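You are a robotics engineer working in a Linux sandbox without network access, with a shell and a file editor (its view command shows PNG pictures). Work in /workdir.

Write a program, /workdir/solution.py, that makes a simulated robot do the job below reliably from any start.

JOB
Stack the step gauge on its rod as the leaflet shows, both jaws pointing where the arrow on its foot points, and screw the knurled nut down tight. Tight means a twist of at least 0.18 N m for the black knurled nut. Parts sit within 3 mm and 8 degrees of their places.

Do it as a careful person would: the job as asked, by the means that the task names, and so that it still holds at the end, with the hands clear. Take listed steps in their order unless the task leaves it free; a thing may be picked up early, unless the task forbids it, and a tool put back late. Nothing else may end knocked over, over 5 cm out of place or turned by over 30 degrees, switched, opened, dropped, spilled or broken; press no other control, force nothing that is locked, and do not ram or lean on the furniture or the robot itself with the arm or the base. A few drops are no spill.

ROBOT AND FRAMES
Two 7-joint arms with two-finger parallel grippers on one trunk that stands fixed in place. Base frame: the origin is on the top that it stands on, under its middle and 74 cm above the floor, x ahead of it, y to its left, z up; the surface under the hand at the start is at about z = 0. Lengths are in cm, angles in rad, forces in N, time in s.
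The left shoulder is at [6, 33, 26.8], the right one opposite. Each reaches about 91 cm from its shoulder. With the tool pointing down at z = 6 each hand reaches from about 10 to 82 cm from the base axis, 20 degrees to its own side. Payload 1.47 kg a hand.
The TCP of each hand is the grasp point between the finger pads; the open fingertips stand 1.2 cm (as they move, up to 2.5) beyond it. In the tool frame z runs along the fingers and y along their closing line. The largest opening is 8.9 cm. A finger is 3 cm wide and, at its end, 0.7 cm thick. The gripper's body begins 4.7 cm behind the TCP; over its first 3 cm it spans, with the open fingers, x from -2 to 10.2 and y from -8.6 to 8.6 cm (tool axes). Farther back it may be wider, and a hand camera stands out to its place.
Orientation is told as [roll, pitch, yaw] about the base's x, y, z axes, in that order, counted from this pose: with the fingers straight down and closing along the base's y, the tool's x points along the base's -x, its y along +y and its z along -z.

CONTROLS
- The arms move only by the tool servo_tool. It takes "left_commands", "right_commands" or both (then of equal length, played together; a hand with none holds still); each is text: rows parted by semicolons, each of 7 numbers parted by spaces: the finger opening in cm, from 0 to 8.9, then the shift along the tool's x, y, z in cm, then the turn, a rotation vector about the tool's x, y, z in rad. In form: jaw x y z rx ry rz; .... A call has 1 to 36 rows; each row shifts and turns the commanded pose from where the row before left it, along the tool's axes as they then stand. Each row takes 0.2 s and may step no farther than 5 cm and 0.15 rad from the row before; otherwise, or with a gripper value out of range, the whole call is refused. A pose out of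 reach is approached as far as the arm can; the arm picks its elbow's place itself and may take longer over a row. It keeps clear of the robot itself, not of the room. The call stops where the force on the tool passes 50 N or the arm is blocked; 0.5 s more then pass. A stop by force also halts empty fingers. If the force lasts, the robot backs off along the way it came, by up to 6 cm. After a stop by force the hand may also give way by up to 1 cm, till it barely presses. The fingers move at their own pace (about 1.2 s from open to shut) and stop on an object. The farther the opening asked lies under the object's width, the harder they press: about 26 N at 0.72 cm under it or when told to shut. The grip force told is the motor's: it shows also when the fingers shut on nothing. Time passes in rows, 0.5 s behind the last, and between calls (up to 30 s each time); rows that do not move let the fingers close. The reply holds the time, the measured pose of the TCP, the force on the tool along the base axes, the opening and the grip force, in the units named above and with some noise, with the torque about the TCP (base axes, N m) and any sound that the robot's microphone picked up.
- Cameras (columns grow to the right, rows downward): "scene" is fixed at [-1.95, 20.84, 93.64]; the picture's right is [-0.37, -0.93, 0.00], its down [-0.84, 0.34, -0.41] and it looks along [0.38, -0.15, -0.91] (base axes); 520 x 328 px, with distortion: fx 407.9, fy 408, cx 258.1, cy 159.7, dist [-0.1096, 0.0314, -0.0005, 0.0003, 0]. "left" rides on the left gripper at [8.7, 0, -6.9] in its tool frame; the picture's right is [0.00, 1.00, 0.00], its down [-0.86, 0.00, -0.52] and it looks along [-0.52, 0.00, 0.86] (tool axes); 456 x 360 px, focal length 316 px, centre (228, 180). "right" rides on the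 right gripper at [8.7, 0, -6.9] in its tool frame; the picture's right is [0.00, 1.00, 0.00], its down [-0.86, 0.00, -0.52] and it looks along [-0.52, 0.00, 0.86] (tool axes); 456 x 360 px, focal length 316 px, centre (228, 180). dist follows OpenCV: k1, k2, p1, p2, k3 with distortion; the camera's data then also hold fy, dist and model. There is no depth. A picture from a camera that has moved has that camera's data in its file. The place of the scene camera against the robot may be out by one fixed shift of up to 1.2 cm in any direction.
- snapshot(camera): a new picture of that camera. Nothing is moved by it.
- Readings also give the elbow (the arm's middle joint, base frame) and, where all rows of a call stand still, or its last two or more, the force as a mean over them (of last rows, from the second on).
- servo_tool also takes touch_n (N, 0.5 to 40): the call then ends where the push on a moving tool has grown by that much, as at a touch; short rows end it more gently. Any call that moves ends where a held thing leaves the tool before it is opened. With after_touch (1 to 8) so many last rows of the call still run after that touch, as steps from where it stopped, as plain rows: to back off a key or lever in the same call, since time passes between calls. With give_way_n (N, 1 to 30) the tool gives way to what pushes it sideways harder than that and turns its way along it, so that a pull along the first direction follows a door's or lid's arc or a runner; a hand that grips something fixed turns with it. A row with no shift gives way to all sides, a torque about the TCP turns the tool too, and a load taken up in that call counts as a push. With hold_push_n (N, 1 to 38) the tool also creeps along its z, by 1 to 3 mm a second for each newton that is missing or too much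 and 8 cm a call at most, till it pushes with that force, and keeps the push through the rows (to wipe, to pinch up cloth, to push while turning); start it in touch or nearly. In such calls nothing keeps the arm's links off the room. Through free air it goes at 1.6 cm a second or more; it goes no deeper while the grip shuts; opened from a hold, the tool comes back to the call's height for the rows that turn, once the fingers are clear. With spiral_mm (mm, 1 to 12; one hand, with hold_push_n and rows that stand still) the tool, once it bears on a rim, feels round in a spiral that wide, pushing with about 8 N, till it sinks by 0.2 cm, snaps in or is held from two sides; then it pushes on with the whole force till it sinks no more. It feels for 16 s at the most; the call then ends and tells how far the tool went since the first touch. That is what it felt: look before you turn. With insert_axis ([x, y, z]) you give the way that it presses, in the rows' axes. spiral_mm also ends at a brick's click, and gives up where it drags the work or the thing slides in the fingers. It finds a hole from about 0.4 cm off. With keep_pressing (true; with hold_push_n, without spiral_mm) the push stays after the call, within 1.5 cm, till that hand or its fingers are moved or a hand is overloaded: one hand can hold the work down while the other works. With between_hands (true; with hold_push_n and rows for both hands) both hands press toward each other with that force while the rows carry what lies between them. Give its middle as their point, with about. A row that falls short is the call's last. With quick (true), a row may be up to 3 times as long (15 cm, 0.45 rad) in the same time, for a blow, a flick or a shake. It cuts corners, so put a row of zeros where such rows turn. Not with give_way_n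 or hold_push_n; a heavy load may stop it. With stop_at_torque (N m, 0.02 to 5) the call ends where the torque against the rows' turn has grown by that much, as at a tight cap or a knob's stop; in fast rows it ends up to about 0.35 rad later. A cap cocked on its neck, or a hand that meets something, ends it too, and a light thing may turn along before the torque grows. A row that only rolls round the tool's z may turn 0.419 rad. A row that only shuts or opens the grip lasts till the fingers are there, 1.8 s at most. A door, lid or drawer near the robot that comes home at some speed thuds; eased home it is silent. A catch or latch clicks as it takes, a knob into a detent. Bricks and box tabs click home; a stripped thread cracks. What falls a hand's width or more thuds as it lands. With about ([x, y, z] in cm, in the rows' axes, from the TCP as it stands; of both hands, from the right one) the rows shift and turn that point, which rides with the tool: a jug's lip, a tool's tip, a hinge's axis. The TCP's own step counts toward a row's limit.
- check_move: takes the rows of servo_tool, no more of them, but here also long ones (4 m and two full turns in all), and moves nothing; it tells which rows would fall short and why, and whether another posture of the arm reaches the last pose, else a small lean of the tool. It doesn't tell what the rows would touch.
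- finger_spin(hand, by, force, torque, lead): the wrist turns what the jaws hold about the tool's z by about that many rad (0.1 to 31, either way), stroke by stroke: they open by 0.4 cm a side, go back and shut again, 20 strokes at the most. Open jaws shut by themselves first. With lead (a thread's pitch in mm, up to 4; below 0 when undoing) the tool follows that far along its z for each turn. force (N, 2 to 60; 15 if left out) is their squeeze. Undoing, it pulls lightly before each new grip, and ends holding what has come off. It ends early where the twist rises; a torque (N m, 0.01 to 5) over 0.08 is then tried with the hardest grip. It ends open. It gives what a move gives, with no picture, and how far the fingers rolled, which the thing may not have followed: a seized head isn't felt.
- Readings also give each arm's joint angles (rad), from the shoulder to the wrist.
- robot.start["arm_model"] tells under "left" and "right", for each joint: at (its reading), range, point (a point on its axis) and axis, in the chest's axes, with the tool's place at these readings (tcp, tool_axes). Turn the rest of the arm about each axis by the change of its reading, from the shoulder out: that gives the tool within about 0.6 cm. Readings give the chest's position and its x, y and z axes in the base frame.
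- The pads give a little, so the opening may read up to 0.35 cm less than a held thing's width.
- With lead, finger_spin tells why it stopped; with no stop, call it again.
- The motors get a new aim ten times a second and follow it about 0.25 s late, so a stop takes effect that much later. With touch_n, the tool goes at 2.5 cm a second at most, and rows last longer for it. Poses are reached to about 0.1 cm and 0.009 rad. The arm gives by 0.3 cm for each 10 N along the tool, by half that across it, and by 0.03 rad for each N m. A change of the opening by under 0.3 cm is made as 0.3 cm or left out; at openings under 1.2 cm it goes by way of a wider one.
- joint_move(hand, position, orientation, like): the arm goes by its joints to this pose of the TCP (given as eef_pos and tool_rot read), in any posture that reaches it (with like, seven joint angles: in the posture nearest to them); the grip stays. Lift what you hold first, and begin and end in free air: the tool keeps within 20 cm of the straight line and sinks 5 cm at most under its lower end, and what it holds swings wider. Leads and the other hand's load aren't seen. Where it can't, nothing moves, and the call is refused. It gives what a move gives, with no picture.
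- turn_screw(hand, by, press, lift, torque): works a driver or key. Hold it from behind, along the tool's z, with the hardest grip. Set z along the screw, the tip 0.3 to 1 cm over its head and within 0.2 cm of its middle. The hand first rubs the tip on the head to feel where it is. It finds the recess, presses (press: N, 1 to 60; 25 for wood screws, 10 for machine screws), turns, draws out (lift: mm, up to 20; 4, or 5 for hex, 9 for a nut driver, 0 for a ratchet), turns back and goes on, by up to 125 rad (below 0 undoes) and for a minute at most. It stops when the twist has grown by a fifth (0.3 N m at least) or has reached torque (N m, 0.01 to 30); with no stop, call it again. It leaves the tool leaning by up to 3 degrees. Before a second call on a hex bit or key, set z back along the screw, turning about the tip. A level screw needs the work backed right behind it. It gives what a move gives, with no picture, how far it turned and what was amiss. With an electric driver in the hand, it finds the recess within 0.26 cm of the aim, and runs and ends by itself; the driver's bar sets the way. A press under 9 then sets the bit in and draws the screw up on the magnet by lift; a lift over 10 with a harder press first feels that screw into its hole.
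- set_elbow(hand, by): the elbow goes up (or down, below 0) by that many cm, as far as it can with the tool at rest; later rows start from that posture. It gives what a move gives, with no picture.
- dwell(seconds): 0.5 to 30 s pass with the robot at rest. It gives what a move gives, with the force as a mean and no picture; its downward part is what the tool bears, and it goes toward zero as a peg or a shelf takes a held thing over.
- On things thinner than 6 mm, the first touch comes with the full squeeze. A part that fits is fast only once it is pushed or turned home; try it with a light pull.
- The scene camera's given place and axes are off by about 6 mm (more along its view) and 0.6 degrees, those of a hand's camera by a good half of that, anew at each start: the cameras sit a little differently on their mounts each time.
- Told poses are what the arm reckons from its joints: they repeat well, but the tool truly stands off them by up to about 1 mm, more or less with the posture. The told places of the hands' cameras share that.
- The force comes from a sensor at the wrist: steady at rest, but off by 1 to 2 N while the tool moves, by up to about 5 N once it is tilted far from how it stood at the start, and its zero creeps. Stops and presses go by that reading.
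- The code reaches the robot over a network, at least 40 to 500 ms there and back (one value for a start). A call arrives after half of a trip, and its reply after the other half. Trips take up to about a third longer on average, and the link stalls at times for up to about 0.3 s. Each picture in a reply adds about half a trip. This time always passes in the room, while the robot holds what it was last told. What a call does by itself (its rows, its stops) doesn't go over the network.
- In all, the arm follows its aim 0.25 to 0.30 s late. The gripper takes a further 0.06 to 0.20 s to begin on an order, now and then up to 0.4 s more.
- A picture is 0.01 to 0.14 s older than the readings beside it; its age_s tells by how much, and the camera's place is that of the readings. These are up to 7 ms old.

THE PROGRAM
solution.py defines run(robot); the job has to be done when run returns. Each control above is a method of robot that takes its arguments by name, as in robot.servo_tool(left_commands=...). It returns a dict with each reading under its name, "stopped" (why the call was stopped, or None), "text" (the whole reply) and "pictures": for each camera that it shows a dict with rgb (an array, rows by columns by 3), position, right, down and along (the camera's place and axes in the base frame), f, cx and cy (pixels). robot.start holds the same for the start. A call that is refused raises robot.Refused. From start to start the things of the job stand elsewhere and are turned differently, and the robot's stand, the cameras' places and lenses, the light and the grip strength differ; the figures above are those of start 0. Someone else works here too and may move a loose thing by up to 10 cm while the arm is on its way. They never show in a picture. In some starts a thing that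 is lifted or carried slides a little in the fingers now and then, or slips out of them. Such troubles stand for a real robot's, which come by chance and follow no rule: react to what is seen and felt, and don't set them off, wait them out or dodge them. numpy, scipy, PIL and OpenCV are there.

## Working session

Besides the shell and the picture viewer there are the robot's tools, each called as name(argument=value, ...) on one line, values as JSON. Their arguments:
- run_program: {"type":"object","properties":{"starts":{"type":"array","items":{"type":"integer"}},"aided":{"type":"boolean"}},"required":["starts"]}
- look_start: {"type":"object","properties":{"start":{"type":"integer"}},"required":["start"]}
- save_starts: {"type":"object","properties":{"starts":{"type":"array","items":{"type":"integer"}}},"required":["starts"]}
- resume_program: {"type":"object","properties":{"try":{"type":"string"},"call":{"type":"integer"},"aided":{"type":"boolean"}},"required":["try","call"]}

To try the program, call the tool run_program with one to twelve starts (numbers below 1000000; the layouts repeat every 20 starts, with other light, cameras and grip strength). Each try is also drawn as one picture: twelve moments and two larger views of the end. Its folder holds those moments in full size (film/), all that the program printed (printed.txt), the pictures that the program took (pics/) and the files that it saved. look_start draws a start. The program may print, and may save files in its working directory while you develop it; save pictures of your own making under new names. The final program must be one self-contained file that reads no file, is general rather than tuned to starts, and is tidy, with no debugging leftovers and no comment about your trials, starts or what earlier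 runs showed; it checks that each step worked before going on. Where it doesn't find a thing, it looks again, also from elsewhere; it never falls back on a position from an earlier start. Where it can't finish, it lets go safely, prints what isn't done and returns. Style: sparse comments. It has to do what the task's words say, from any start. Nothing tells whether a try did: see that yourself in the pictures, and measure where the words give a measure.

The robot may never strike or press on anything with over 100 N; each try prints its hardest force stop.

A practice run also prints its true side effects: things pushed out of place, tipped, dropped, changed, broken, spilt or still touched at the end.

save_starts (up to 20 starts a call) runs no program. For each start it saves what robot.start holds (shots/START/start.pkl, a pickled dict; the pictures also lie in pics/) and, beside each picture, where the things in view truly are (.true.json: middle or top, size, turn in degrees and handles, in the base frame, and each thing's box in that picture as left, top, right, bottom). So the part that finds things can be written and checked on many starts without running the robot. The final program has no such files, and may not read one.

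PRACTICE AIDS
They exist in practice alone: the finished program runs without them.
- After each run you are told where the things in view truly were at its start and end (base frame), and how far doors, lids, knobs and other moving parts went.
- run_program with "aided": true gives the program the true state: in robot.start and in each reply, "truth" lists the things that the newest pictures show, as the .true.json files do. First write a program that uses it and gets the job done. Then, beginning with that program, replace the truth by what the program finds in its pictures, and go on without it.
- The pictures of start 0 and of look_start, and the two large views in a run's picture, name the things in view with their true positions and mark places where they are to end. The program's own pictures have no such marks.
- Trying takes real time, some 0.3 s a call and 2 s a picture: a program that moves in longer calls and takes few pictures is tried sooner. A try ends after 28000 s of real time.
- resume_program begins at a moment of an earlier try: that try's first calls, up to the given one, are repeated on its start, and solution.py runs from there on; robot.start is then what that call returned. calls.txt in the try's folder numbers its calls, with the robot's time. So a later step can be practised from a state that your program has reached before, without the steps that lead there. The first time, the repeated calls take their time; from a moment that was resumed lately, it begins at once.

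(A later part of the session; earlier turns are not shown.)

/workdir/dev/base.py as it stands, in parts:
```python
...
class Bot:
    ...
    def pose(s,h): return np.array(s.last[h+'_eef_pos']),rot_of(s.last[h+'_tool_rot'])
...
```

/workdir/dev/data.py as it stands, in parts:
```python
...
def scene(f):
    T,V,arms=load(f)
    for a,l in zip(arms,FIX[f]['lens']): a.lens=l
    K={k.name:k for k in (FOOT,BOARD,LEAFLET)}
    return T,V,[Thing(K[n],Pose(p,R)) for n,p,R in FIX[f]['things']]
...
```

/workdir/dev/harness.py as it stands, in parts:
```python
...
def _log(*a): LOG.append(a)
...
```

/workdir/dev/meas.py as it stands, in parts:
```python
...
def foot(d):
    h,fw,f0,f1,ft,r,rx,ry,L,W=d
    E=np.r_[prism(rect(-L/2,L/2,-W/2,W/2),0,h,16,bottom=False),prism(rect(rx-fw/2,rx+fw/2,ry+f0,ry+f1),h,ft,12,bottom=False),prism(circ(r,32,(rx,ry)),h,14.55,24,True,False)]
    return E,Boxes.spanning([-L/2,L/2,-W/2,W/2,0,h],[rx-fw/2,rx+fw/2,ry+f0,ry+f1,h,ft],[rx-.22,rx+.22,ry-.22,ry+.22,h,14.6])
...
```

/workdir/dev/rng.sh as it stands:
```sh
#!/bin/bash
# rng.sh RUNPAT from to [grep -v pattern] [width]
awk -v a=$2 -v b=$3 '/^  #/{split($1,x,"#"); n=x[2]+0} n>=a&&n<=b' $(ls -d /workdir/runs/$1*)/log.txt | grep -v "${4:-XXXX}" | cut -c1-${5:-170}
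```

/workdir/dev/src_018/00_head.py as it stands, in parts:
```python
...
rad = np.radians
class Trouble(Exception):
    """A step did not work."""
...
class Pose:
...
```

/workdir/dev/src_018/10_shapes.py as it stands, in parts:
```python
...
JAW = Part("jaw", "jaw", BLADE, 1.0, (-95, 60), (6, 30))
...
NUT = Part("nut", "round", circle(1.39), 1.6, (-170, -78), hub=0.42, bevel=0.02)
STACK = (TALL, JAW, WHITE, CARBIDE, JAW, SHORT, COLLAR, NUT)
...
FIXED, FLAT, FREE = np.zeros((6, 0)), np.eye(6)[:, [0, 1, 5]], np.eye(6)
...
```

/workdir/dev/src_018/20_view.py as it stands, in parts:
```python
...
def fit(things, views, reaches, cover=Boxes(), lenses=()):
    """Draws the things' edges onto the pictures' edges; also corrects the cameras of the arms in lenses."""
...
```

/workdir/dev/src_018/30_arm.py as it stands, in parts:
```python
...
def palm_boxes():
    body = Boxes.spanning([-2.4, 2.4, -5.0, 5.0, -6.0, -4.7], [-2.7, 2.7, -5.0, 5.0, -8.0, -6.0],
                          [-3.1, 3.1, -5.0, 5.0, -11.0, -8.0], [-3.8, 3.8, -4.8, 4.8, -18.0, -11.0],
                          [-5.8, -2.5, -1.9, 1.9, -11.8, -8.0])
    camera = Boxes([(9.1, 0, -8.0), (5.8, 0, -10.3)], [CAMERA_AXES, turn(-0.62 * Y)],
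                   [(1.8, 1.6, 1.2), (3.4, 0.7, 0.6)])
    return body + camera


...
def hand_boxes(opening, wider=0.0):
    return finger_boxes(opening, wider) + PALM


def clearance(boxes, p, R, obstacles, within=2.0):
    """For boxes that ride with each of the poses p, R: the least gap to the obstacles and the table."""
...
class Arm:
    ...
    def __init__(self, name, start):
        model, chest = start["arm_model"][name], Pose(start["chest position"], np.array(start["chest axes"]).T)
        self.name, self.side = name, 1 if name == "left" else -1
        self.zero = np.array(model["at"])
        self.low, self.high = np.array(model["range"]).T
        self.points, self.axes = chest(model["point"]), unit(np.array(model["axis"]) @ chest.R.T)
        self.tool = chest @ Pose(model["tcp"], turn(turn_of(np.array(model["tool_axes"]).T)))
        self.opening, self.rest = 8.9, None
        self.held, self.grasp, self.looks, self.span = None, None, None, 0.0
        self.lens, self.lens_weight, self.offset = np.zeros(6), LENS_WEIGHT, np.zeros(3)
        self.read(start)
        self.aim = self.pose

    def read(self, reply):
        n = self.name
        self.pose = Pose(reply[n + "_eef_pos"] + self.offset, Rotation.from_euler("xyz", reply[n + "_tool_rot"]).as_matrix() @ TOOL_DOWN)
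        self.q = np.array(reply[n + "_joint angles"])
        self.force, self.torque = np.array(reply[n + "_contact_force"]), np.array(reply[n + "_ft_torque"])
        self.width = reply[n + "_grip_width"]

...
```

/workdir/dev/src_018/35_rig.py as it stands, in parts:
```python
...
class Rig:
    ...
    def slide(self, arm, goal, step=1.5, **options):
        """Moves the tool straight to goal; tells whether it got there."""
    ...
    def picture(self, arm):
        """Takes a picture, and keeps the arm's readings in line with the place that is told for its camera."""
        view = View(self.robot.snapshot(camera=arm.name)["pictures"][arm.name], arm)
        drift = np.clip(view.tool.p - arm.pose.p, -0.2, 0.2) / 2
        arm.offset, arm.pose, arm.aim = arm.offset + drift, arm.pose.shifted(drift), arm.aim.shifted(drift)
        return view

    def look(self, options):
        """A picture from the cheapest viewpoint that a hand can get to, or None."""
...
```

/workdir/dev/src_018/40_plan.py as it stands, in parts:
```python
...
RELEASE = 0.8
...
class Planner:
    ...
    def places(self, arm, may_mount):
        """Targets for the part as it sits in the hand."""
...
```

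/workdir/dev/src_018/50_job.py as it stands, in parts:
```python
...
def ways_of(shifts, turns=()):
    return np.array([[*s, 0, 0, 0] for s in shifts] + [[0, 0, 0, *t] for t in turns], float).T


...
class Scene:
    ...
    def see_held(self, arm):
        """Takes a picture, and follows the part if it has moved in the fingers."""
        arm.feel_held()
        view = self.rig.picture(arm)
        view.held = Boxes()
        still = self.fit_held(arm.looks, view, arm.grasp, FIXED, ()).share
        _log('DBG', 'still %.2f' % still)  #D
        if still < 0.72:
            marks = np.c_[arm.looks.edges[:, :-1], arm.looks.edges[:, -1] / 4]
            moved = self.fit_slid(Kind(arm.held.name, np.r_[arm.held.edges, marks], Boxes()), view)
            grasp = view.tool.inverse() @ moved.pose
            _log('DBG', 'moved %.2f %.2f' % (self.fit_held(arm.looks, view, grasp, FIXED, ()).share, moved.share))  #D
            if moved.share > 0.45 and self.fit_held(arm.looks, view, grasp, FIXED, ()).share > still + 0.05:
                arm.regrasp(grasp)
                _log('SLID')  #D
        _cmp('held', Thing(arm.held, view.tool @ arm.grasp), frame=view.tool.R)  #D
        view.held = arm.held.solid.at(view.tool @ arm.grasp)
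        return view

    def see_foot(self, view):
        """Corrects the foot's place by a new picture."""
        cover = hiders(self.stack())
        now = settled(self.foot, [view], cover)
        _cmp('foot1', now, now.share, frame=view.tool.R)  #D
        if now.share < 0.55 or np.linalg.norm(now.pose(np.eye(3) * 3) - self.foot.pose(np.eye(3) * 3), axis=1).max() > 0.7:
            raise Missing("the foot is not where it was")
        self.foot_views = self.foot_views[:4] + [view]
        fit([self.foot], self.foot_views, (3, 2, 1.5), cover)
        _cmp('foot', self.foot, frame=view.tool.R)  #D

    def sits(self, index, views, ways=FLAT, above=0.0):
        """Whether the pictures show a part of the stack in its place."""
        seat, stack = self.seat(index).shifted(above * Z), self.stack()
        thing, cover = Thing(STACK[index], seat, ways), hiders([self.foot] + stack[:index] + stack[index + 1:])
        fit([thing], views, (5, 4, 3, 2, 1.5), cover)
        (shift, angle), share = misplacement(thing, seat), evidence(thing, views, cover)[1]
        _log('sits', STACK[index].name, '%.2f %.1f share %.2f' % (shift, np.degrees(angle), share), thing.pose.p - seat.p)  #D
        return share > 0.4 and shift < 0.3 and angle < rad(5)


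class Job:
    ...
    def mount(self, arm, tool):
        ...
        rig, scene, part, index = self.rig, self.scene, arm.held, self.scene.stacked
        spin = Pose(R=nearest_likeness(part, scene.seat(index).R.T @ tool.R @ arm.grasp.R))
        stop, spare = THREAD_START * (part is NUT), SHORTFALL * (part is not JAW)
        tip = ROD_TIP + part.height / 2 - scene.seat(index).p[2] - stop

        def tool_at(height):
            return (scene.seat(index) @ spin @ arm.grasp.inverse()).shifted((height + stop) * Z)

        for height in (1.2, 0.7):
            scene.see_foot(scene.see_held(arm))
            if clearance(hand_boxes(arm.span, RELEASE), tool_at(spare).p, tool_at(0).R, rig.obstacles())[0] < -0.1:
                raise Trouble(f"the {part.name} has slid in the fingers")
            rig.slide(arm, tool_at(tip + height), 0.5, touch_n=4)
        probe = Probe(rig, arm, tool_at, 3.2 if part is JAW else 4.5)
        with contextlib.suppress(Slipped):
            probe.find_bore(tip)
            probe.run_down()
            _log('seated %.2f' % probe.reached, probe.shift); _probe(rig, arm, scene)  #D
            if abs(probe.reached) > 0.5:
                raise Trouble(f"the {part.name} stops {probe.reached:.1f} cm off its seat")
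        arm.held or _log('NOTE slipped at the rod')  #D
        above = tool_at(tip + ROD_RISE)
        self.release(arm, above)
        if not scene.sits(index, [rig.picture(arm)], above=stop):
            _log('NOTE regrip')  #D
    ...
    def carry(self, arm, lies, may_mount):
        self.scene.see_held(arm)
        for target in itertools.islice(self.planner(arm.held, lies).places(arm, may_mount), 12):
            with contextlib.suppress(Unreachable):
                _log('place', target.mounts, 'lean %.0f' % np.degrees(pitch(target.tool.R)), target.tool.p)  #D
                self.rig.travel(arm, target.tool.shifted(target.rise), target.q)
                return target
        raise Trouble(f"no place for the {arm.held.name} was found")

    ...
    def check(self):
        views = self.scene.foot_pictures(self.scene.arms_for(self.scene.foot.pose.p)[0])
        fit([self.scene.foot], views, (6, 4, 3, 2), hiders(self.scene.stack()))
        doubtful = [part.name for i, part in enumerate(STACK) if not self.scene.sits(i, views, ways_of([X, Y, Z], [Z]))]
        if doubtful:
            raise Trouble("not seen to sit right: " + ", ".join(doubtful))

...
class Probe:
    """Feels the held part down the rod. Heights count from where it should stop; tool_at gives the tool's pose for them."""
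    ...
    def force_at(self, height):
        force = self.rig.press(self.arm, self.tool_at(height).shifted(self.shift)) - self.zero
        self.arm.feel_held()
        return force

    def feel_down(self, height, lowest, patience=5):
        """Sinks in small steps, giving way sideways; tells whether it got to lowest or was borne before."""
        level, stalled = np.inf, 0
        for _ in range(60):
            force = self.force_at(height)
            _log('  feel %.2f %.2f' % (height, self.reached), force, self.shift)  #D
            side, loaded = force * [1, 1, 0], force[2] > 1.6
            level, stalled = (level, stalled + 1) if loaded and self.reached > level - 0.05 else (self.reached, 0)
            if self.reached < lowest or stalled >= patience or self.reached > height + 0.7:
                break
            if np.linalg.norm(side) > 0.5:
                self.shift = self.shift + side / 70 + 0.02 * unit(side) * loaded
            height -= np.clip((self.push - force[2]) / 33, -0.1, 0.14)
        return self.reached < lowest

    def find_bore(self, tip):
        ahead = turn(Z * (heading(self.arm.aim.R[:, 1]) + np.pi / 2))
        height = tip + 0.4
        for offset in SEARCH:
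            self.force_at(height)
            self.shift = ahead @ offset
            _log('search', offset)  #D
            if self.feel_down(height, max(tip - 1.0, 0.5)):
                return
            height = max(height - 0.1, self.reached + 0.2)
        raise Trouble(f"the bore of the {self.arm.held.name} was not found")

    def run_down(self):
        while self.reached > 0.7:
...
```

```bash
cd /workdir; dev/rng.sh 018_start223 44 135 'snapshot\|servo\|joint' 150; grep -h "^DBG" runs/018*/log.txt | awk '$2=="still"{s=$3} $2=="moved"{print s,$3,$4}' | sort -k3 -n | head -14 | tr '\n' ';'
```

```text
inspect 30 mm s err [-0.04  0.12  0.  ] t90.0/90.0 score 11.8 0.81 2 {'colla': -3.9, '20 mm': 5.6, '15 mm': 5.5, '10 mm': 1.0, 'nut': -3.9}
pick 30 mm steel block right lean 60 [ 0.    1.79 -1.57] 2.4 2.4
hover 30 mm s err [-0.03  0.11  0.  ] t90.0/90.0 score 8.8 0.73 2.8 0.50 [ 0.07 -0.04  0.  ]
taken 30 mm s err [0.02 0.12 0.08] t89.8/90.0 score 7.8 0.81 263
DBG still 0.41
DBG moved 0.69 0.78
SLID
held 30 mm s err [ 0.08  0.19 -0.07] t86.2/87.0 score 0.0 0.00
place True lean -34 [33.87  1.    5.13]
DBG still 0.55
DBG moved 0.65 0.78
SLID
held 30 mm s err [ 0.03 -0.05  0.16] t10.6/176.0 score 0.0 0.00
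foot1 foot err [-0.16 -0.01  0.11] yaw -0.28 t0.0 score 28.3 0.91 0.914499234595257
foot foot err [ 0.06 -0.01 -0.04] yaw -0.35 t0.0 score 31.2 0.00
DBG still 0.59
DBG moved 0.61 0.80
held 30 mm s err [0.   0.02 0.11] t0.0/174.0 score 0.0 0.00
foot1 foot err [-0.19  0.02  0.19] yaw -0.38 t0.0 score 27.3 0.91 0.9050735175780787
foot foot err [ 0.06  0.01 -0.06] yaw -0.23 t0.0 score 31.2 0.00
search [0. 0. 0.]
  feel 12.65 12.67 [0.  0.1 0.1] [0. 0. 0.]
  feel 12.52 12.54 [-0.1  0.1  0.1] [0. 0. 0.]
  feel 12.38 12.38 [0.  0.1 0. ] [0. 0. 0.]
  feel 12.25 12.25 [0.  0.1 0.1] [0. 0. 0.]
  feel 12.11 12.14 [-0.2  0.3  0.4] [0. 0. 0.]
  feel 11.99 11.99 [-0.7  0.6  0.3] [0. 0. 0.]
  feel 11.86 11.85 [-0.5  0.5  0.2] [-0.01  0.01  0.  ]
  feel 11.73 11.68 [-0.1  0.4  0. ] [-0.02  0.02  0.  ]
  feel 11.60 11.54 [-0.2  0.5  0.1] [-0.02  0.02  0.  ]
  feel 11.46 11.51 [-0.1  0.5  0.2] [-0.02  0.02  0.  ]
  feel 11.33 11.34 [-0.2  0.3  0. ] [-0.02  0.03  0.  ]
  feel 11.20 11.18 [ 0.4 -1.5  0.7] [-0.02  0.03  0.  ]
down 8.7 False [ 0.  -1.1  0. ] [-0.02  0.03  0.  ]
  feel 10.79 10.79 [ 1.5 -1.6 -1.6] [-0.02  0.01  0.  ]
  feel 10.65 10.79 [ 0.9 -2.5  0.7] [ 0.   -0.01  0.  ]
  feel 10.53 10.78 [-0.1 -1.6  3.9] [ 0.01 -0.04  0.  ]
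  feel 10.51 10.76 [-0.7 -2.3  6.2] [ 0.01 -0.09  0.  ]
  feel 10.57 10.75 [-0.2 -1.8  4. ] [-0.01 -0.14  0.  ]
  feel 10.55 10.74 [-0.6 -0.3  3.9] [-0.01 -0.18  0.  ]
  feel 10.53 10.74 [1.5 2.1 3.5] [-0.04 -0.2   0.  ]
  feel 10.50 10.71 [-0.3  1.2  4.3] [-0.   -0.15  0.  ]
  feel 10.50 10.69 [ 0.2 -0.2  4.6] [-0.01 -0.12  0.  ]
  feel 10.50 10.68 [ 0.1 -0.2  4.4] [-0.01 -0.12  0.  ]
  feel 10.50 10.67 [ 0.3 -0.1  4.1] [-0.01 -0.12  0.  ]
  feel 10.48 10.66 [ 0.2 -0.2  4.7] [-0.01 -0.12  0.  ]
  feel 10.49 10.64 [ 0.1 -0.1  4.4] [-0.01 -0.12  0.  ]
  feel 10.49 10.63 [ 0.2 -0.1  4.2] [-0.01 -0.12  0.  ]
  feel 10.48 10.62 [ 0.2 -0.1  4. ] [-0.01 -0.12  0.  ]
  feel 10.46 10.61 [ 0.1 -0.2  3.8] [-0.01 -0.12  0.  ]
  feel 10.44 10.60 [-0.2 -0.7  4.7] [-0.01 -0.12  0.  ]
  feel 10.45 10.60 [-0.2 -0.7  4.5] [-0.02 -0.14  0.  ]
  feel 10.45 10.59 [ 0.1 -0.7  4.3] [-0.03 -0.17  0.  ]
seated 10.59 [-0.03 -0.17  0.  ]
probe F [-0.3 -0.9  3.3] T [ 0.12 -0.03  0.02] part-foot [ 0.   0.1 14.4] tilt 174 foot [34.2, -1.0, 7.3] -171.0 0
TROUBLE the 30 mm steel block stops 10.6 cm off its seat
DBG still 0.60
DBG moved 0.62 0.77
held 30 mm s err [ 0.08 -0.04  0.06] t0.0/175.0 score 0.0 0.00
place False lean 50 [19.4   9.21  3.54]
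DBG still 0.63
DBG moved 0.65 0.78
held 30 mm s err [ 0.15 -0.06  0.06] t86.0/91.0 score 0.0 0.00
inspect 30 mm s err [0.03 0.08 0.  ] t90.0/90.0 score 9.1 0.70 2 {'colla': -4.0, '20 mm': 5.9, '15 mm': 5.6, '10 mm': 3.3, 'nut': -0.7}
pick 30 mm steel block left lean 60 [ 0.    1.59 -1.57] 2.4 2.4
hover 30 mm s err [0.03 0.09 0.  ] t90.0/90.0 score 8.3 0.70 6.3 0.72 [-0.    0.02  0.  ]
taken 30 mm s err [-0.05  0.05 -0.04] t89.8/90.0 score 7.5 0.79 271
TROUBLE the 30 mm steel block has slipped out
0.06 0.05 0.07;0.13 0.24 0.26;0.19 0.24 0.29;0.20 0.27 0.29;0.21 0.30 0.33;0.48 0.47 0.64;0.60 0.61 0.64;0.41 0.45 0.66;0.42 0.44 0.66;0.46 0.46 0.67;0.49 0.48 0.67;0.41 0.42 0.68;0.46 0.45 0.68;0.47 0.47 0.68;
```

```bash
cd /workdir; dev/rng.sh 018_start224 44 56 'snapshot' 170; grep -A12 "finger_spin\|finge" runs/018_start224/log.txt | grep "sits" | tail -8; dev/rng.sh 018_start237 36 48 'snapshot\|servo\|joint' 170;  grep -h "^sits" runs/01[78]*/log.txt | awk '{for(i=1;i<=NF;i++) if($i=="share") print $(i-2),$(i-1),$(i+1),$2}' > /tmp/s; sort -k1 -n -r /tmp/s | head -8 | tr '\n' ';'; echo; sort -k2 -n -r /tmp/s | head -8 | tr '\n' ';'; echo;  sort -k3 -n /tmp/s | head -8 | tr '\n' ';'; wc -l /tmp/s
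```

```text
  #45 116s joint l [30.63, 40.27, 12.93] [-0.003, 0.016, 2.7] F [-0.5, 0.5, 0.0] T [-0.07, -0.07, 0.0] w 8.87 0.0   dq 0.01
inspect 30 mm s err [-0.03  0.    0.  ] t90.0/90.0 score 9.2 0.67 2 {'colla': -3.6, '20 mm': 5.2, '15 mm': 3.9, '10 mm': 2.0, 'nut': -1.0}
pick 30 mm steel block left lean -30 [ 0.    1.94 -1.55] 2.4 2.4
  #47 124s servo l [30.64, 40.28, 12.94] [-0.003, 0.017, 2.698] F [-0.4, 0.4, 0.0] T [-0.06, -0.06, 0.0] w 3.2 0.0   
  #48 127s joint l [28.36, 42.67, 9.14] [0.002, -0.525, -1.18] F [-0.3, 0.9, -0.2] T [-0.14, -0.04, 0.01] w 3.2 0.0   dq 0.04
hover 30 mm s err [-0.05 -0.01  0.  ] t90.0/90.0 score 8.9 0.69 8.4 0.75 [-0.05 -0.02  0.  ]
  #50 128s servo l [28.36, 42.65, 9.14] [0.003, -0.524, -1.164] F [-0.2, 1.2, -0.3] T [-0.18, -0.03, -0.01] w 3.2 0.1   
  #51 131s servo l [28.33, 42.59, 3.08] [0.003, -0.524, -1.166] F [0.2, 1.2, 0.1] T [-0.15, 0.03, -0.05] w 3.2 0.1   
  #52 133s servo l [28.32, 42.59, 3.07] [0.003, -0.524, -1.166] F [0.2, 1.2, 0.1] T [-0.16, 0.04, -0.05] w 1.6 0.1   
  #53 134s servo l [28.32, 42.59, 3.06] [0.003, -0.524, -1.166] F [0.1, 1.2, 0.1] T [-0.15, 0.03, -0.04] w 3.2 0.1   
  #54 135s servo l [28.28, 42.55, 9.08] [0.005, -0.522, -1.166] F [-0.1, 1.3, -0.1] T [-0.18, 0.0, -0.03] w 3.2 0.0   
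TROUBLE the fingers missed the 30 mm steel block
  #55 136s servo l [28.3, 42.58, 9.89] [0.005, -0.524, -1.166] F [-0.1, 1.1, 0.0] T [-0.15, -0.02, -0.02] w 3.2 0.1   
  #56 138s servo l [28.31, 42.59, 9.88] [0.004, -0.524, -1.166] F [-0.2, 1.2, 0.0] T [-0.18, -0.02, -0.02] w 8.84 0.1   
sits 30 mm steel block 0.85 0.2 share 0.77 [-0.01 -0.03  0.85]
sits jaw 0.15 0.1 share 0.65 [-0.01 -0.03 -0.15]
sits 20 mm ceramic block 0.11 1.8 share 0.87 [-0.03 -0.09 -0.05]
sits 10 mm carbide block 0.07 0.9 share 0.73 [-0.02 -0.07 -0.02]
sits jaw 0.15 0.0 share 0.71 [ 0.03 -0.07 -0.13]
foot share 0.86
lens [array([ 0.11, -0.01, -0.4 ]), array([ 0.29, -0.14,  0.27])]
survey foot err [-0.09 -0.09 -0.  ] yaw -0.16 t0.0 score 30.5 0.00
survey jaw err [-0.08 -0.04  0.  ] t0.0/0.0 score 13.3 0.80
survey jaw err [-0.09 -0.11  0.  ] t0.0/0.0 score 13.5 0.79
survey nut err [-0.13 -0.02 -0.01] t90.0/90.0 score 6.8 0.71
survey 30 mm s err [-0.06 -0.11  0.  ] t0.0/0.0 score 11.2 0.81
survey 20 mm c err [ 0.01 -0.11  0.  ] t90.0/90.0 score 7.8 0.75
survey 15 mm s err [ 0.01 -0.09  0.  ] t90.0/90.0 score 7.4 0.71
survey 10 mm c err [-0.05 -0.08  0.  ] t0.0/0.0 score 11.2 0.83
survey collar err [-0.13 -0.07  0.  ] t0.0/0.0 score 8.3 0.88
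inspect 30 mm s err [ 0.25 -3.83  0.38] t56.2/0.0 score -5.4 0.08 2 {'colla': -5.4, '20 mm': -3.1, '15 mm': -4.0, '10 mm': -4.4, 'nut': -7.6}
TROUBLE the 30 mm steel block is not where it was
0.85 0.2 0.77 30;0.28 0.0 0.80 nut;0.27 2.2 0.57 30;0.27 1.1 0.62 30;0.27 0.6 0.73 30;0.25 0.0 0.75 collar;0.24 1.1 0.76 jaw;0.23 0.1 0.84 10;
0.09 3.0 0.90 20;0.15 2.9 0.65 jaw;0.12 2.6 0.85 20;0.27 2.2 0.57 30;0.14 2.2 0.88 20;0.06 2.1 0.79 20;0.19 1.8 0.70 jaw;0.16 1.8 0.73 jaw;
0.27 2.2 0.57 30;0.08 0.4 0.61 jaw;0.11 1.0 0.61 15;0.13 0.0 0.61 10;0.20 0.4 0.61 jaw;0.05 0.4 0.62 30;0.05 0.4 0.62 30;0.08 0.4 0.62 30;384 /tmp/s
```

```bash
cd /workdir; python3 - <<'E'
def sub(p,a,b):
    s=open(p).read(); assert s.count(a)==1,(p,a,s.count(a)); open(p,'w').write(s.replace(a,b))
sub('src/30_arm.py',"[-2.4, 2.4, -5.0, 5.0, -6.0, -4.7], [-2.7, 2.7, -5.0, 5.0, -8.0, -6.0]","[-2.4, 2.95, -5.0, 5.0, -6.0, -4.7], [-2.7, 2.95, -5.0, 5.0, -8.0, -6.0]")
sub('src/30_arm.py',"self.held, self.grasp, self.looks, self.span = None, None, None, 0.0","self.held, self.grasp, self.looks, self.span, self.in_doubt = None, None, None, 0.0, False")
J='src/50_job.py'
sub(J,"""        fit([self.foot], self.foot_views, (3, 2, 1.5), cover)
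""","""        fit([self.foot], self.foot_views, (3, 2, 1.5), cover)
        self.foot.pose = Pose(0.4 * self.foot.pose.p + 0.6 * now.pose.p, now.pose.R)
""")
sub(J,'''        """Corrects the foot's place by a new picture."""''','''        """Corrects the foot's place by a new picture, whose errors the part in the same hand shares."""''')
sub(J,"""        _log('DBG', 'still %.2f' % still)  #D
""","""        _log('DBG', 'still %.2f' % still)  #D
        arm.in_doubt = False
""")
sub(J,"""                _log('SLID')  #D
""","""                _log('SLID')  #D
            arm.in_doubt = still < 0.35 and moved.share <= 0.45
""")
sub(J,"""            scene.see_foot(scene.see_held(arm))
            if clearance(hand_boxes(arm.span, RELEASE), tool_at(spare).p, tool_at(0).R, rig.obstacles())[0] < -0.1:
                raise Trouble(f"the {part.name} has slid in the fingers")
            rig.slide(arm, tool_at(tip + height), 0.5, touch_n=4)
        probe = Probe(rig, arm, tool_at, 3.2 if part is JAW else 4.5)
        with contextlib.suppress(Slipped):
            probe.find_bore(tip)
""","""            scene.see_foot(look())
            rig.slide(arm, tool_at(tip + height), 0.5, touch_n=4)
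        probe = Probe(rig, arm, tool_at, 3.2 if part is JAW else 4.5)
        with contextlib.suppress(Slipped):
            probe.find_bore(tip, look)
""")
sub(J,"""        for height in (1.2, 0.7):
""","""        def look():
            view = scene.see_held(arm)
            gap = clearance(hand_boxes(arm.span, RELEASE), tool_at(spare).p, tool_at(0).R, rig.obstacles())[0]
            if arm.in_doubt or gap < -0.1:
                raise Trouble(f"the {part.name} has slid in the fingers")
            return view

        for height in (1.2, 0.7):
""")
sub(J,"places(arm, may_mount), 12)","places(arm, may_mount and not arm.in_doubt), 12)")
sub(J,'''    def feel_down(self, height, lowest, patience=5):
        """Sinks in small steps, giving way sideways; tells whether it got to lowest or was borne before."""
        level, stalled = np.inf, 0
''','''    def feel_down(self, height, lowest, patience=5, creep=np.inf):
        """Sinks in small steps, giving way sideways; tells whether it got to lowest or was borne before.

        A part that lets the hand sink by creep under load is swinging in the fingers."""
        level, stalled, free = np.inf, 0, self.reached
''')
sub(J,"""            if self.reached < lowest or stalled >= patience or self.reached > height + 0.7:
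""","""            free = free if loaded else self.reached
            if self.reached < max(lowest, free - creep) or stalled >= patience or self.reached > height + 0.7:
""")
sub(J,"""    def find_bore(self, tip):
""","""    def find_bore(self, tip, look):
""")
sub(J,"""            self.force_at(height)
            self.shift = ahead @ offset
            _log('search', offset)  #D
            if self.feel_down(height, max(tip - 1.0, 0.5)):
                return
            height = max(height - 0.1, self.reached + 0.2)
""","""            self.shift = ahead @ offset
            _log('search', offset)  #D
            if self.feel_down(height, max(tip - 1.0, 0.5), creep=0.45):
                return
            height = max(height - 0.1, self.reached + 0.2, tip + 0.1)
            self.force_at(height)
            look()
""")
sub(J,"""        doubtful = [part.name for i, part in enumerate(STACK) if not self.scene.sits(i, views, ways_of([X, Y, Z], [Z]))]
""","""        doubtful = [part.name for i, part in enumerate(STACK)
                    if not self.scene.sits(i, views, ways_of([X, Y, Z], [Z]) if part is NUT else FLAT)]
""")
sub(J,"shift < 0.3 and angle < rad(5)","shift < 0.35 and angle < rad(5)")
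E
grep -n "def find_bore" -A16 src/50_job.py; grep -h -B1 -A1 "^search" runs/018*/log.txt | head -0; dev/rng.sh 018_start220 690 732 'snapshot\|feel\|servo' 230 | tail -30
```

```text
517:    def find_bore(self, tip, look):
518-        ahead = turn(Z * (heading(self.arm.aim.R[:, 1]) + np.pi / 2))
519-        height = tip + 0.4
520-        for offset in SEARCH:
521-            self.shift = ahead @ offset
522-            _log('search', offset)  #D
523-            if self.feel_down(height, max(tip - 1.0, 0.5), creep=0.45):
524-                return
525-            height = max(height - 0.1, self.reached + 0.2, tip + 0.1)
526-            self.force_at(height)
527-            look()
528-        raise Trouble(f"the bore of the {self.arm.held.name} was not found")
529-
530-    def run_down(self):
531-        while self.reached > 0.7:
532-            height = max(0.5, self.reached - 2.5)
533-            free = self.rig.slide(self.arm, self.tool_at(height).shifted(self.shift), 0.4, touch_n=2 * self.push)
  #691 976s finge l [34.23, 10.45, 15.31] [0.007, 0.002, 0.548] F [-0.6, 0.4, -0.5] T [-0.05, -0.08, -0.02] w 4.15 0.1  {'fingers rolled': 7.505, 'strokes': 4} 
  #694 1016s finge l [34.19, 10.44, 15.3] [-0.005, 0.002, 2.466] F [-0.6, -0.3, -0.4] T [0.04, -0.09, -0.02] w 4.15 0.1  {'fingers rolled': 7.505, 'strokes': 4} 
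  #697 1048s finge l [34.18, 10.41, 15.32] [0.0, 0.005, 1.25] F [-0.8, -0.1, -0.1] T [0.0, -0.12, -0.03] w 4.15 0.1  {'fingers rolled': 7.505, 'strokes': 4} 
  #700 1099s finge l [34.2, 10.43, 15.53] [0.0, 0.002, 0.984] F [-0.4, 0.1, 0.0] T [-0.03, -0.08, -0.02] w 4.15 0.0  {'fingers rolled': 7.505, 'strokes': 6} 
  #703 1136s finge l [34.13, 10.46, 15.19] [0.004, 0.005, -0.223] F [-0.5, -0.1, -0.2] T [0.02, -0.08, -0.03] w 4.15 0.1  {'fingers rolled': 7.505, 'strokes': 3} 
  #706 1183s finge l [34.19, 10.38, 15.5] [0.002, -0.002, 1.698] F [-0.6, -0.3, -0.1] T [0.05, -0.08, -0.03] w 4.25 0.1  {'fingers rolled': 7.505, 'strokes': 4} 
  #709 1236s finge l [34.17, 10.35, 15.33] [-0.002, 0.002, -0.107] F [-0.6, -0.6, -0.4] T [0.09, -0.1, -0.03] w 4.28 0.0  {'fingers rolled': 7.505, 'strokes': 6} 
  #712 1286s finge l [34.18, 10.47, 15.34] [0.0, -0.007, -0.403] F [-0.9, 0.3, 0.1] T [-0.03, -0.15, -0.04] w 4.2 0.1  {'fingers rolled': 7.505, 'strokes': 5} 
  #715 1342s finge l [34.19, 10.45, 15.46] [-0.003, -0.005, -2.363] F [-0.7, 0.1, 0.0] T [-0.01, -0.13, -0.03] w 4.15 0.0  {'fingers rolled': 7.505, 'strokes': 6} 
  #718 1356s finge l [34.19, 10.46, 15.44] [-0.003, 0.003, -2.447] F [-0.5, -0.1, 0.0] T [0.02, -0.08, -0.04] w 4.15 0.0 the twist at the wrist rose to the torque asked for {'fingers rolled': 0.017, 'strokes': 2} 
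  #722 1363s joint l [32.17, 15.37, 21.12] [0.0, -0.121, -1.178] F [-0.7, -0.5, 0.0] T [0.08, -0.11, -0.02] w 8.88 0.1   dq 0.01
  #724 1369s joint l [29.32, 8.31, 21.09] [0.0, -0.121, 0.419] F [-0.7, -0.3, -0.1] T [0.04, -0.12, -0.03] w 8.88 0.1   dq 0.02
sits 30 mm steel block 0.17 0.1 share 0.66 [ 0.08 -0.02 -0.15]
sits jaw 0.14 0.9 share 0.69 [-0.01 -0.04 -0.14]
sits 20 mm ceramic block 0.11 0.9 share 0.89 [-0.03 -0.03 -0.1 ]
sits 10 mm carbide block 0.13 0.5 share 0.83 [-0.03  0.01 -0.12]
sits jaw 0.14 1.1 share 0.78 [ 0.01 -0.1  -0.1 ]
sits 15 mm steel block 0.07 1.0 share 0.67 [-0.05  0.   -0.04]
sits collar 0.17 0.0 share 0.70 [-0.04 -0.02 -0.16]
sits nut 0.09 0.0 share 0.81 [ 0.01 -0.02 -0.09]
  #728 1372s joint l [29.26, 8.25, 23.0] [0.0, -0.12, 0.421] F [-0.9, -0.1, -0.2] T [0.03, -0.14, -0.04] w 8.88 0.2   dq 0.00
  #729 1375s joint l [39.63, 35.86, 29.45] [-0.012, -0.064, 1.525] F [-0.8, -0.1, -0.3] T [0.03, -0.14, -0.04] w 8.88 0.0   dq 0.01
  #730 1377s joint l [23.9, 59.89, 36.01] [0.0, 0.0, 2.604] F [-0.6, 0.3, -0.2] T [-0.02, -0.11, -0.03] w 8.88 0.0   dq 0.05
  #731 1378s joint r [24.01, -59.96, 35.97] [0.0, -0.004, -2.601] F [0.1, 1.4, -0.2] T [-0.21, 0.02, 0.01] w 8.88 0.0   dq 0.05
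END 8 89.891649736
```

```bash
cd /workdir; for f in runs/01[78]*/log.txt; do echo -n "$(echo $f | cut -c15-17): "; grep " finge " $f | sed "s/.*rolled': \([-0-9.]*\), 'strokes': \([0-9]*\).*/\1\/\2/" | sed 's/7.50[0-9]*/F/' | tr '\n' ' '; echo; done; grep " finge " runs/018*/log.txt | grep torque | cut -c15-17,27-175
```

```text
205: F/4 F/3 F/4 F/4 F/4 0.646/2 
209: F/4 F/4 F/4 F/4 F/4 0.628/2 
210: F/3 F/4 F/4 F/4 F/4 0.646/2 
211: F/4 F/4 F/4 F/4 F/4 0.646/2 
212: F/3 F/4 F/4 F/4 F/4 0.646/2 
214: F/3 F/4 F/4 F/3 F/4 0.628/2 
215: F/4 F/4 F/3 F/4 F/4 0.733/2 
217: F/3 F/4 F/4 F/4 F/4 1.606/4 
218: F/4 F/4 F/4 F/4 F/4 0.646/2 
226: F/4 F/4 F/4 F/4 F/4 0.646/2 
227: F/4 F/3 F/4 F/4 F/4 0.646/2 
228: F/4 F/4 F/4 F/4 F/4 0.471/2 
213: F/4 F/4 F/4 F/4 F/4 0.628/2 
216: F/3 F/4 F/4 F/4 F/4 0.471/2 
219: F/4 F/4 F/4 F/4 F/4 0.716/2 
220: F/3 F/4 F/4 F/4 F/4 F/6 F/3 F/4 F/6 F/5 F/6 0.017/2 
221: F/4 F/4 F/4 F/4 F/4 0.646/2 
222: F/3 F/4 F/4 F/4 F/4 0.628/2 
223: F/4 F/4 F/3 F/4 F/4 1.1/3 
224: F/4 F/3 F/4 F/4 F/4 0.646/2 
230: F/3 F/4 F/4 F/4 F/4 0.803/2 
231: F/4 F/4 F/4 F/3 F/4 0.628/2 
234: F/3 F/4 F/4 F/3 F/4 0.646/2 
237: F/3 F/4 F/4 F/4 F/4 0.716/2 
213  #480 894s finge r [34.39, -1.97, 15.45] [0.002, 0.0, 2.468] F [0.3, 0.2, 0.4] T [-0.04, 0.05, 0.0] w 4.16 0.1 the twist at the wrist rose to the to
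216  #588 1052s finge r [27.86, -9.18, 15.51] [-0.002, 0.003, 2.632] F [0.4, 0.3, 0.2] T [-0.06, 0.07, -0.01] w 4.16 0.1 the twist at the wrist rose to 
219  #597 1246s finge r [35.46, -5.99, 15.48] [0.002, 0.004, 2.283] F [0.2, -0.5, -0.1] T [0.06, 0.02, 0.0] w 4.25 0.0 the twist at the wrist rose to th
220  #718 1356s finge l [34.19, 10.46, 15.44] [-0.003, 0.003, -2.447] F [-0.5, -0.1, 0.0] T [0.02, -0.08, -0.04] w 4.15 0.0 the twist at the wrist rose 
221  #592 1065s finge l [26.72, 11.46, 15.51] [0.0, 0.0, 1.506] F [-0.5, -0.1, -0.6] T [0.02, -0.1, -0.02] w 4.16 0.2 the twist at the wrist rose to the
222  #527 1085s finge l [33.95, 1.28, 15.41] [0.0, 0.002, 1.499] F [-0.4, -0.8, 0.4] T [0.12, -0.04, -0.02] w 4.16 0.0 the twist at the wrist rose to th
223  #691 1280s finge r [34.15, -1.04, 15.42] [-0.002, -0.004, -2.278] F [-0.7, -0.4, 0.1] T [0.07, -0.12, -0.01] w 4.24 0.1 the twist at the wrist rose
224  #754 1388s finge l [23.54, 9.05, 15.49] [0.001, 0.002, 1.458] F [-0.3, 1.0, 0.4] T [-0.19, -0.04, -0.01] w 4.16 0.2 the twist at the wrist rose to 
230  #767 1481s finge l [35.02, 9.69, 15.41] [0.002, 0.0, 1.297] F [0.6, 0.3, 0.7] T [-0.08, 0.1, 0.03] w 4.24 0.1 the twist at the wrist rose to the to
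231  #621 1124s finge l [25.26, 2.9, 15.41] [-0.005, 0.0, 1.513] F [-0.1, 0.0, 0.0] T [0.0, -0.06, -0.04] w 4.15 0.0 the twist at the wrist rose to the 
234  #630 1127s finge r [23.64, -12.54, 15.44] [0.0, 0.0, 2.548] F [1.0, 0.1, -0.8] T [-0.02, 0.16, 0.0] w 4.18 0.1 the twist at the wrist rose to the t
237  #721 1399s finge l [34.67, 1.25, 15.53] [0.0, 0.002, 1.176] F [-0.7, 0.5, -0.3] T [-0.06, -0.09, 0.0] w 4.23 0.0 the twist at the wrist rose to the
```

```bash
cd /workdir; dev/rng.sh 018_start220 672 720 'feel' 200 | cut -c1-150; grep -c . runs/018_start220/calls.txt; sed -n 1,5p runs/018_start220/calls.txt; grep -n finger_spin runs/018_start220/calls.txt | cut -c1-200
```

```text
  #672 853s servo r [34.2, 10.54, 19.61] [-0.003, 0.002, 0.621] F [-0.1, 0.7, 0.2] T [-0.12, -0.01, 0.01] w 8.88 0.1   
  #673 855s servo l [23.96, 59.97, 36.0] [0.002, -0.002, 2.601] F [-0.6, 0.0, -0.7] T [0.02, -0.11, -0.02] w 4.0 0.0   
  #674 856s joint r [34.21, 10.62, 22.96] [-0.003, 0.0, 0.621] F [0.3, 0.5, -0.1] T [-0.08, 0.04, 0.01] w 8.88 0.1   dq 0.01
  #675 858s joint r [48.93, -32.7, 30.94] [-0.033, -0.044, -0.99] F [0.0, 0.4, 0.0] T [-0.08, 0.02, 0.02] w 8.88 0.0   dq 0.00
  #676 861s joint r [24.14, -59.91, 35.98] [0.0, -0.004, -2.601] F [-0.4, 1.0, -0.1] T [-0.14, -0.04, 0.01] w 8.88 0.0   dq 0.05
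  #677 863s joint l [40.48, 38.3, 29.52] [0.004, 0.0, 1.826] F [-0.6, -0.1, -0.1] T [0.02, -0.09, -0.02] w 4.0 0.0   dq 0.02
  #678 865s joint l [34.11, 10.54, 22.97] [0.003, -0.005, 1.049] F [-0.5, -0.2, -0.4] T [0.04, -0.08, -0.02] w 4.0 0.0   dq 0.01
  #679 866s joint l [34.18, 10.56, 20.48] [0.003, -0.004, 1.051] F [-0.5, -0.2, -0.3] T [0.04, -0.06, -0.03] w 4.0 0.1   dq 0.01
  #680 snapshot left
foot1 foot err [-0.15 -0.01  0.  ] yaw 0.22 t0.0 score 24.9 0.90 0.8970765618743785
foot foot err [-0.14  0.    0.  ] yaw 0.23 t0.0 score 30.9 0.00
  #681 870s servo l [34.2, 10.42, 15.55] [0.002, -0.004, 1.051] F [-0.3, 0.3, -0.2] T [-0.02, -0.04, -0.02] w 4.0 0.1   
  #682 872s servo l [34.2, 10.41, 15.55] [0.002, -0.004, 1.051] F [-0.2, 0.1, -0.2] T [0.01, -0.03, -0.02] w 2.75 20.9   
  #683 874s servo l [34.2, 10.41, 15.55] [0.002, -0.004, 1.051] F [-0.3, 0.2, -0.3] T [-0.01, -0.04, -0.02] w 3.95 0.0   
  #684 874s servo l [34.2, 10.41, 15.55] [0.002, -0.004, 1.051] F [-0.2, 0.1, -0.2] T [0.01, -0.04, -0.02] w 3.95 0.0   
  #685 904s finge l [34.2, 10.43, 15.36] [0.009, -0.005, -0.157] F [-0.3, -0.1, -0.4] T [0.03, -0.05, -0.01] w 4.15 0.1  {'fingers rolled': 7.505, 'st
  #686 905s servo l [34.2, 10.43, 15.36] [0.009, -0.005, -0.157] F [-0.4, -0.1, -0.4] T [0.04, -0.05, -0.01] w 3.88 0.1   
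  #687 906s servo l [34.18, 10.43, 15.47] [-0.004, -0.002, -0.157] F [-0.5, -0.1, -0.4] T [0.04, -0.07, -0.02] w 3.88 0.1   
  #688 944s finge l [34.19, 10.4, 15.4] [0.007, 0.004, 1.765] F [-0.2, 0.2, -0.6] T [-0.02, -0.03, -0.02] w 4.15 0.0  {'fingers rolled': 7.505, 'strok
  #689 946s servo l [34.19, 10.4, 15.4] [0.007, 0.004, 1.765] F [-0.4, 0.2, -0.7] T [-0.03, -0.05, -0.03] w 3.85 0.1   
  #690 946s servo l [34.27, 10.49, 15.49] [0.002, -0.004, 1.764] F [-0.2, 0.1, -1.1] T [-0.01, -0.03, -0.03] w 3.85 0.1   
  #691 976s finge l [34.23, 10.45, 15.31] [0.007, 0.002, 0.548] F [-0.6, 0.4, -0.5] T [-0.05, -0.08, -0.02] w 4.15 0.1  {'fingers rolled': 7.505, 'str
  #692 978s servo l [34.23, 10.45, 15.3] [0.007, 0.002, 0.548] F [-0.6, 0.3, -0.5] T [-0.05, -0.08, -0.02] w 3.88 0.0   
  #693 978s servo l [34.23, 10.46, 15.5] [-0.005, 0.003, 0.548] F [-0.4, -0.1, -0.8] T [0.01, -0.04, -0.02] w 3.88 0.0   
  #694 1016s finge l [34.19, 10.44, 15.3] [-0.005, 0.002, 2.466] F [-0.6, -0.3, -0.4] T [0.04, -0.09, -0.02] w 4.15 0.1  {'fingers rolled': 7.505, 'st
  #695 1018s servo l [34.16, 10.48, 15.41] [-0.005, 0.002, 2.466] F [-0.8, -0.2, -0.3] T [0.04, -0.13, -0.03] w 3.85 0.1   
  #696 1019s servo l [34.28, 10.54, 15.47] [0.004, 0.004, 2.466] F [0.5, 0.1, -0.5] T [-0.02, 0.05, -0.03] w 3.85 0.1   
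  #697 1048s finge l [34.18, 10.41, 15.32] [0.0, 0.005, 1.25] F [-0.8, -0.1, -0.1] T [0.0, -0.12, -0.03] w 4.15 0.1  {'fingers rolled': 7.505, 'stroke
  #698 1049s servo l [34.18, 10.41, 15.32] [0.0, 0.005, 1.25] F [-0.7, -0.1, -0.1] T [0.0, -0.11, -0.03] w 4.15 0.2   
  #699 1050s servo l [34.23, 10.51, 15.51] [0.0, -0.003, 1.251] F [-0.8, -0.1, -0.2] T [0.0, -0.13, -0.02] w 4.15 0.1   
  #700 1099s finge l [34.2, 10.43, 15.53] [0.0, 0.002, 0.984] F [-0.4, 0.1, 0.0] T [-0.03, -0.08, -0.02] w 4.15 0.0  {'fingers rolled': 7.505, 'stroke
  #701 1101s servo l [34.2, 10.43, 15.52] [0.0, 0.002, 0.984] F [-0.4, 0.0, -0.1] T [-0.01, -0.08, -0.02] w 3.85 0.0   
  #702 1102s servo l [34.18, 10.44, 15.39] [0.0, 0.002, 0.984] F [-0.4, -0.1, -0.2] T [0.03, -0.07, -0.03] w 3.85 0.0   
  #703 1136s finge l [34.13, 10.46, 15.19] [0.004, 0.005, -0.223] F [-0.5, -0.1, -0.2] T [0.02, -0.08, -0.03] w 4.15 0.1  {'fingers rolled': 7.505, 's
  #704 1137s servo l [34.13, 10.46, 15.19] [0.004, 0.005, -0.223] F [-0.5, -0.1, -0.2] T [0.02, -0.09, -0.04] w 3.85 0.1   
  #705 1138s servo l [34.26, 10.49, 15.49] [0.002, -0.003, -0.223] F [-0.8, -0.1, -0.3] T [0.02, -0.13, -0.04] w 3.85 0.0   
  #706 1183s finge l [34.19, 10.38, 15.5] [0.002, -0.002, 1.698] F [-0.6, -0.3, -0.1] T [0.05, -0.08, -0.03] w 4.25 0.1  {'fingers rolled': 7.505, 'st
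  #707 1184s servo l [34.19, 10.39, 15.49] [0.002, -0.002, 1.698] F [-0.6, -0.3, -0.1] T [0.06, -0.1, -0.02] w 3.92 0.1   
  #708 1185s servo l [34.19, 10.39, 15.49] [0.002, -0.002, 1.698] F [-0.5, -0.3, 0.0] T [0.05, -0.08, -0.03] w 3.92 0.0   
  #709 1236s finge l [34.17, 10.35, 15.33] [-0.002, 0.002, -0.107] F [-0.6, -0.6, -0.4] T [0.09, -0.1, -0.03] w 4.28 0.0  {'fingers rolled': 7.505, 's
  #710 1238s servo l [34.16, 10.35, 15.33] [-0.002, 0.002, -0.107] F [-0.6, -0.5, -0.4] T [0.07, -0.11, -0.04] w 4.0 0.0   
  #711 1238s servo l [34.3, 10.43, 15.56] [-0.002, 0.0, -0.107] F [-0.4, -0.1, -0.3] T [0.01, -0.08, -0.03] w 4.0 0.0   
  #712 1286s finge l [34.18, 10.47, 15.34] [0.0, -0.007, -0.403] F [-0.9, 0.3, 0.1] T [-0.03, -0.15, -0.04] w 4.2 0.1  {'fingers rolled': 7.505, 'stro
  #713 1287s servo l [34.18, 10.48, 15.34] [0.0, -0.007, -0.403] F [-0.9, 0.4, 0.1] T [-0.05, -0.15, -0.04] w 3.88 0.0   
  #714 1288s servo l [34.15, 10.48, 15.54] [0.002, 0.002, -0.403] F [-0.8, 0.0, 0.2] T [0.01, -0.13, -0.04] w 3.88 0.0   
  #715 1342s finge l [34.19, 10.45, 15.46] [-0.003, -0.005, -2.363] F [-0.7, 0.1, 0.0] T [-0.01, -0.13, -0.03] w 4.15 0.0  {'fingers rolled': 7.505, '
  #716 1343s servo l [34.19, 10.45, 15.46] [-0.003, -0.005, -2.363] F [-0.7, 0.0, 0.0] T [0.0, -0.12, -0.03] w 3.85 0.1   
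  #717 1344s servo l [34.19, 10.44, 15.46] [-0.007, 0.004, -2.363] F [-0.6, -0.1, -0.2] T [0.02, -0.11, -0.04] w 3.85 0.1   
  #718 1356s finge l [34.19, 10.46, 15.44] [-0.003, 0.003, -2.447] F [-0.5, -0.1, 0.0] T [0.02, -0.08, -0.04] w 4.15 0.0 the twist at the wrist rose t
  #719 1358s servo l [34.19, 10.46, 15.44] [-0.003, 0.003, -2.447] F [-0.6, -0.1, 0.0] T [0.03, -0.1, -0.03] w 3.88 0.0   
  #720 1359s servo l [34.16, 10.49, 21.5] [-0.002, 0.003, -2.447] F [-1.2, -0.1, 0.1] T [0.02, -0.19, -0.03] w 3.88 0.1   
731
1 1.3 s servo_tool
2 3.4 s servo_tool
3 6.9 s joint_move
4 8.2 s joint_move
5 8.2 s snapshot
685:685 904.0 s finger_spin
688:688 944.3 s finger_spin
691:691 976.4 s finger_spin
694:694 1016.5 s finger_spin
697:697 1048.5 s finger_spin
700:700 1099.2 s finger_spin
703:703 1135.9 s finger_spin
706:706 1182.7 s finger_spin
709:709 1236.3 s finger_spin
712:712 1286.0 s finger_spin
715:715 1341.9 s finger_spin
718:718 1356.2 s finger_spin
```

```bash
cd /workdir; grep -h "servo . .* w 2\.[34][0-9]* " runs/01[78]*/log.txt | head -0; for f in runs/01[78]*/log.txt; do echo -n "$(echo $f | cut -c15-17):"; grep "servo . .* w 2\.4 " $f | awk '{for(i=1;i<=NF;i++) if($i=="w") {s+=$(i+2); n++}} END {printf "%.1f ", s/n}'; done; echo
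cat > solution.py <<'E'
import numpy as np
def run(robot):
    def go(jaw,rz,n=1):
        r=robot.servo_tool(left_commands="; ".join(["%f 0 0 0 0 0 %f"%(jaw,rz)]*n+["%f 0 0 0 0 0 0"%jaw]*(2 if rz else 0)))
        return r
    out=[]
    for jaw,sign,n in ((0,1,22),(0,-1,10),(0,1,16)):
        r=go(4,0); z=r['left_ft_torque'][2]; r=go(jaw,0); print('grip',r['left_grasp_force'],r['left_grip_width'],z,r['left_ft_torque'],r['left_joint angles'][6])
        T=[]
        for i in range(n):
            r=go(jaw,sign*0.07); T.append(round(r['left_ft_torque'][2]-z,2))
        print(sign,T)
    go(4,0)
E
```

```text
205:26.6 209:210:211:26.7 212:214:215:217:218:24.3 226:227:21.9 228:213:19.5 216:219:26.5 220:20.0 221:24.3 222:25.8 223:22.1 224:230:27.4 231:26.4 234:237:24.7 awk: cmd. line:1: fatal: division by zero attempted
awk: cmd. line:1: fatal: division by zero attempted
awk: cmd. line:1: fatal: division by zero attempted
awk: cmd. line:1: fatal: division by zero attempted
awk: cmd. line:1: fatal: division by zero attempted
awk: cmd. line:1: fatal: division by zero attempted
awk: cmd. line:1: fatal: division by zero attempted
awk: cmd. line:1: fatal: division by zero attempted
awk: cmd. line:1: fatal: division by zero attempted
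awk: cmd. line:1: fatal: division by zero attempted
awk: cmd. line:1: fatal: division by zero attempted
```

resume_program(try="018_start220", call=699, aided=true)

```text
start 220: the program ran to its end; ended at 1118 s after 55 calls; force stops 0; side effects: none; picture: runs/019_start220/film.png
truly, at the start (base frame, cm): step gauge foot middle [34.2, 10.4, 7.3], turned -112.0 degrees; tall steel stacking block middle [42.8, 42.4, 1.2], turned -14.0 degrees; measuring jaw middle [42.2, -16.3, 0.5], turned 94.0 degrees; white ceramic stacking block middle [33.7, 36.4, 2.8], turned -25.0 degrees; grey carbide stacking block middle [43.6, 25.3, 2.3], turned 70.0 degrees; measuring jaw middle [26.8, -10.4, 2.3], turned -85.0 degrees; short steel stacking block middle [39.6, 32.4, 2.6], turned -138.0 degrees; blue thrust collar middle [31.5, -7.3, 2.3], turned 97.0 degrees; black knurled nut middle [33.0, -19.4, 2.6], turned -156.0 degrees; step gauge leaflet middle [59.0, 9.9, 13.3], turned -88.0 degrees; beige step gauge board middle [31.5, -12.5, 0.9], turned -85.0 degrees; grey step gauge board middle [37.2, 30.3, 0.9], turned -77.0 degrees
truly, at the end (base frame, cm): step gauge foot middle [34.2, 10.4, 7.3], turned -112.0 degrees; tall steel stacking block middle [34.2, 10.4, 3.7], turned -112.0 degrees; white ceramic stacking block middle [34.2, 10.4, 7.2], turned 68.0 degrees; grey carbide stacking block middle [34.2, 10.4, 8.7], turned 68.0 degrees; short steel stacking block middle [34.1, 10.4, 10.9], turned 158.0 degrees; grey step gauge board middle [37.2, 30.3, 0.9], turned -77.0 degrees; step gauge leaflet middle [59.0, 9.9, 13.3], turned -88.0 degrees; beige step gauge board middle [31.5, -12.5, 0.9], turned -85.0 degrees;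 yellow polishing cloth middle [10.0, -63.3, 1.9], its own corners [[4.5, -63.5, 0.1], [10.0, -71.5, 0.1], [15.1, -71.2, 0.5], [8.9, -49.4, 0.1]], 27% lying open
grip 20.2 2.73 -0.02 [-0.02, -0.08, -0.02] -1.269
1 [0.08, 0.1, 0.1, 0.1, 0.15, 0.1, 0.12, 0.21, 0.21, 0.26, 0.22, 0.09, 0.09, 0.01, 0.07, 0.0, 0.04, 0.17, 0.13, 0.15, 0.1, 0.09]
grip 20.8 2.8 -0.03 [-0.01, -0.05, -0.03] -2.768
-1 [-0.09, -0.04, -0.05, 0.03, -0.19, -0.15, -0.15, -0.13, -0.12, -0.09]
grip 20.9 2.73 -0.03 [0.02, -0.13, -0.05] -2.082
1 [0.13, 0.16, 0.18, 0.17, 0.13, 0.17, 0.12, 0.15, 0.11, 0.09, 0.02, 0.0, 0.17, 0.17, 0.15, 0.16]
```

```bash
cd /workdir; cat > solution.py <<'E'
import numpy as np
def run(robot):
    for force,torque in ((40,0.27),(40,0.27),(40,0.27),(15,0.27),(15,.22),(60,.35)):
        r=robot.finger_spin(hand='left',by=2,force=force,torque=torque,lead=1.0)
        print(force,torque,r['stopped'],r['fingers rolled'],r['strokes'],r['left_eef_pos'],r['left_tool_rot'],r['time_s'],r.get('sound'))
    r=robot.snapshot(camera='left')
E
```

```text
(no output)
```

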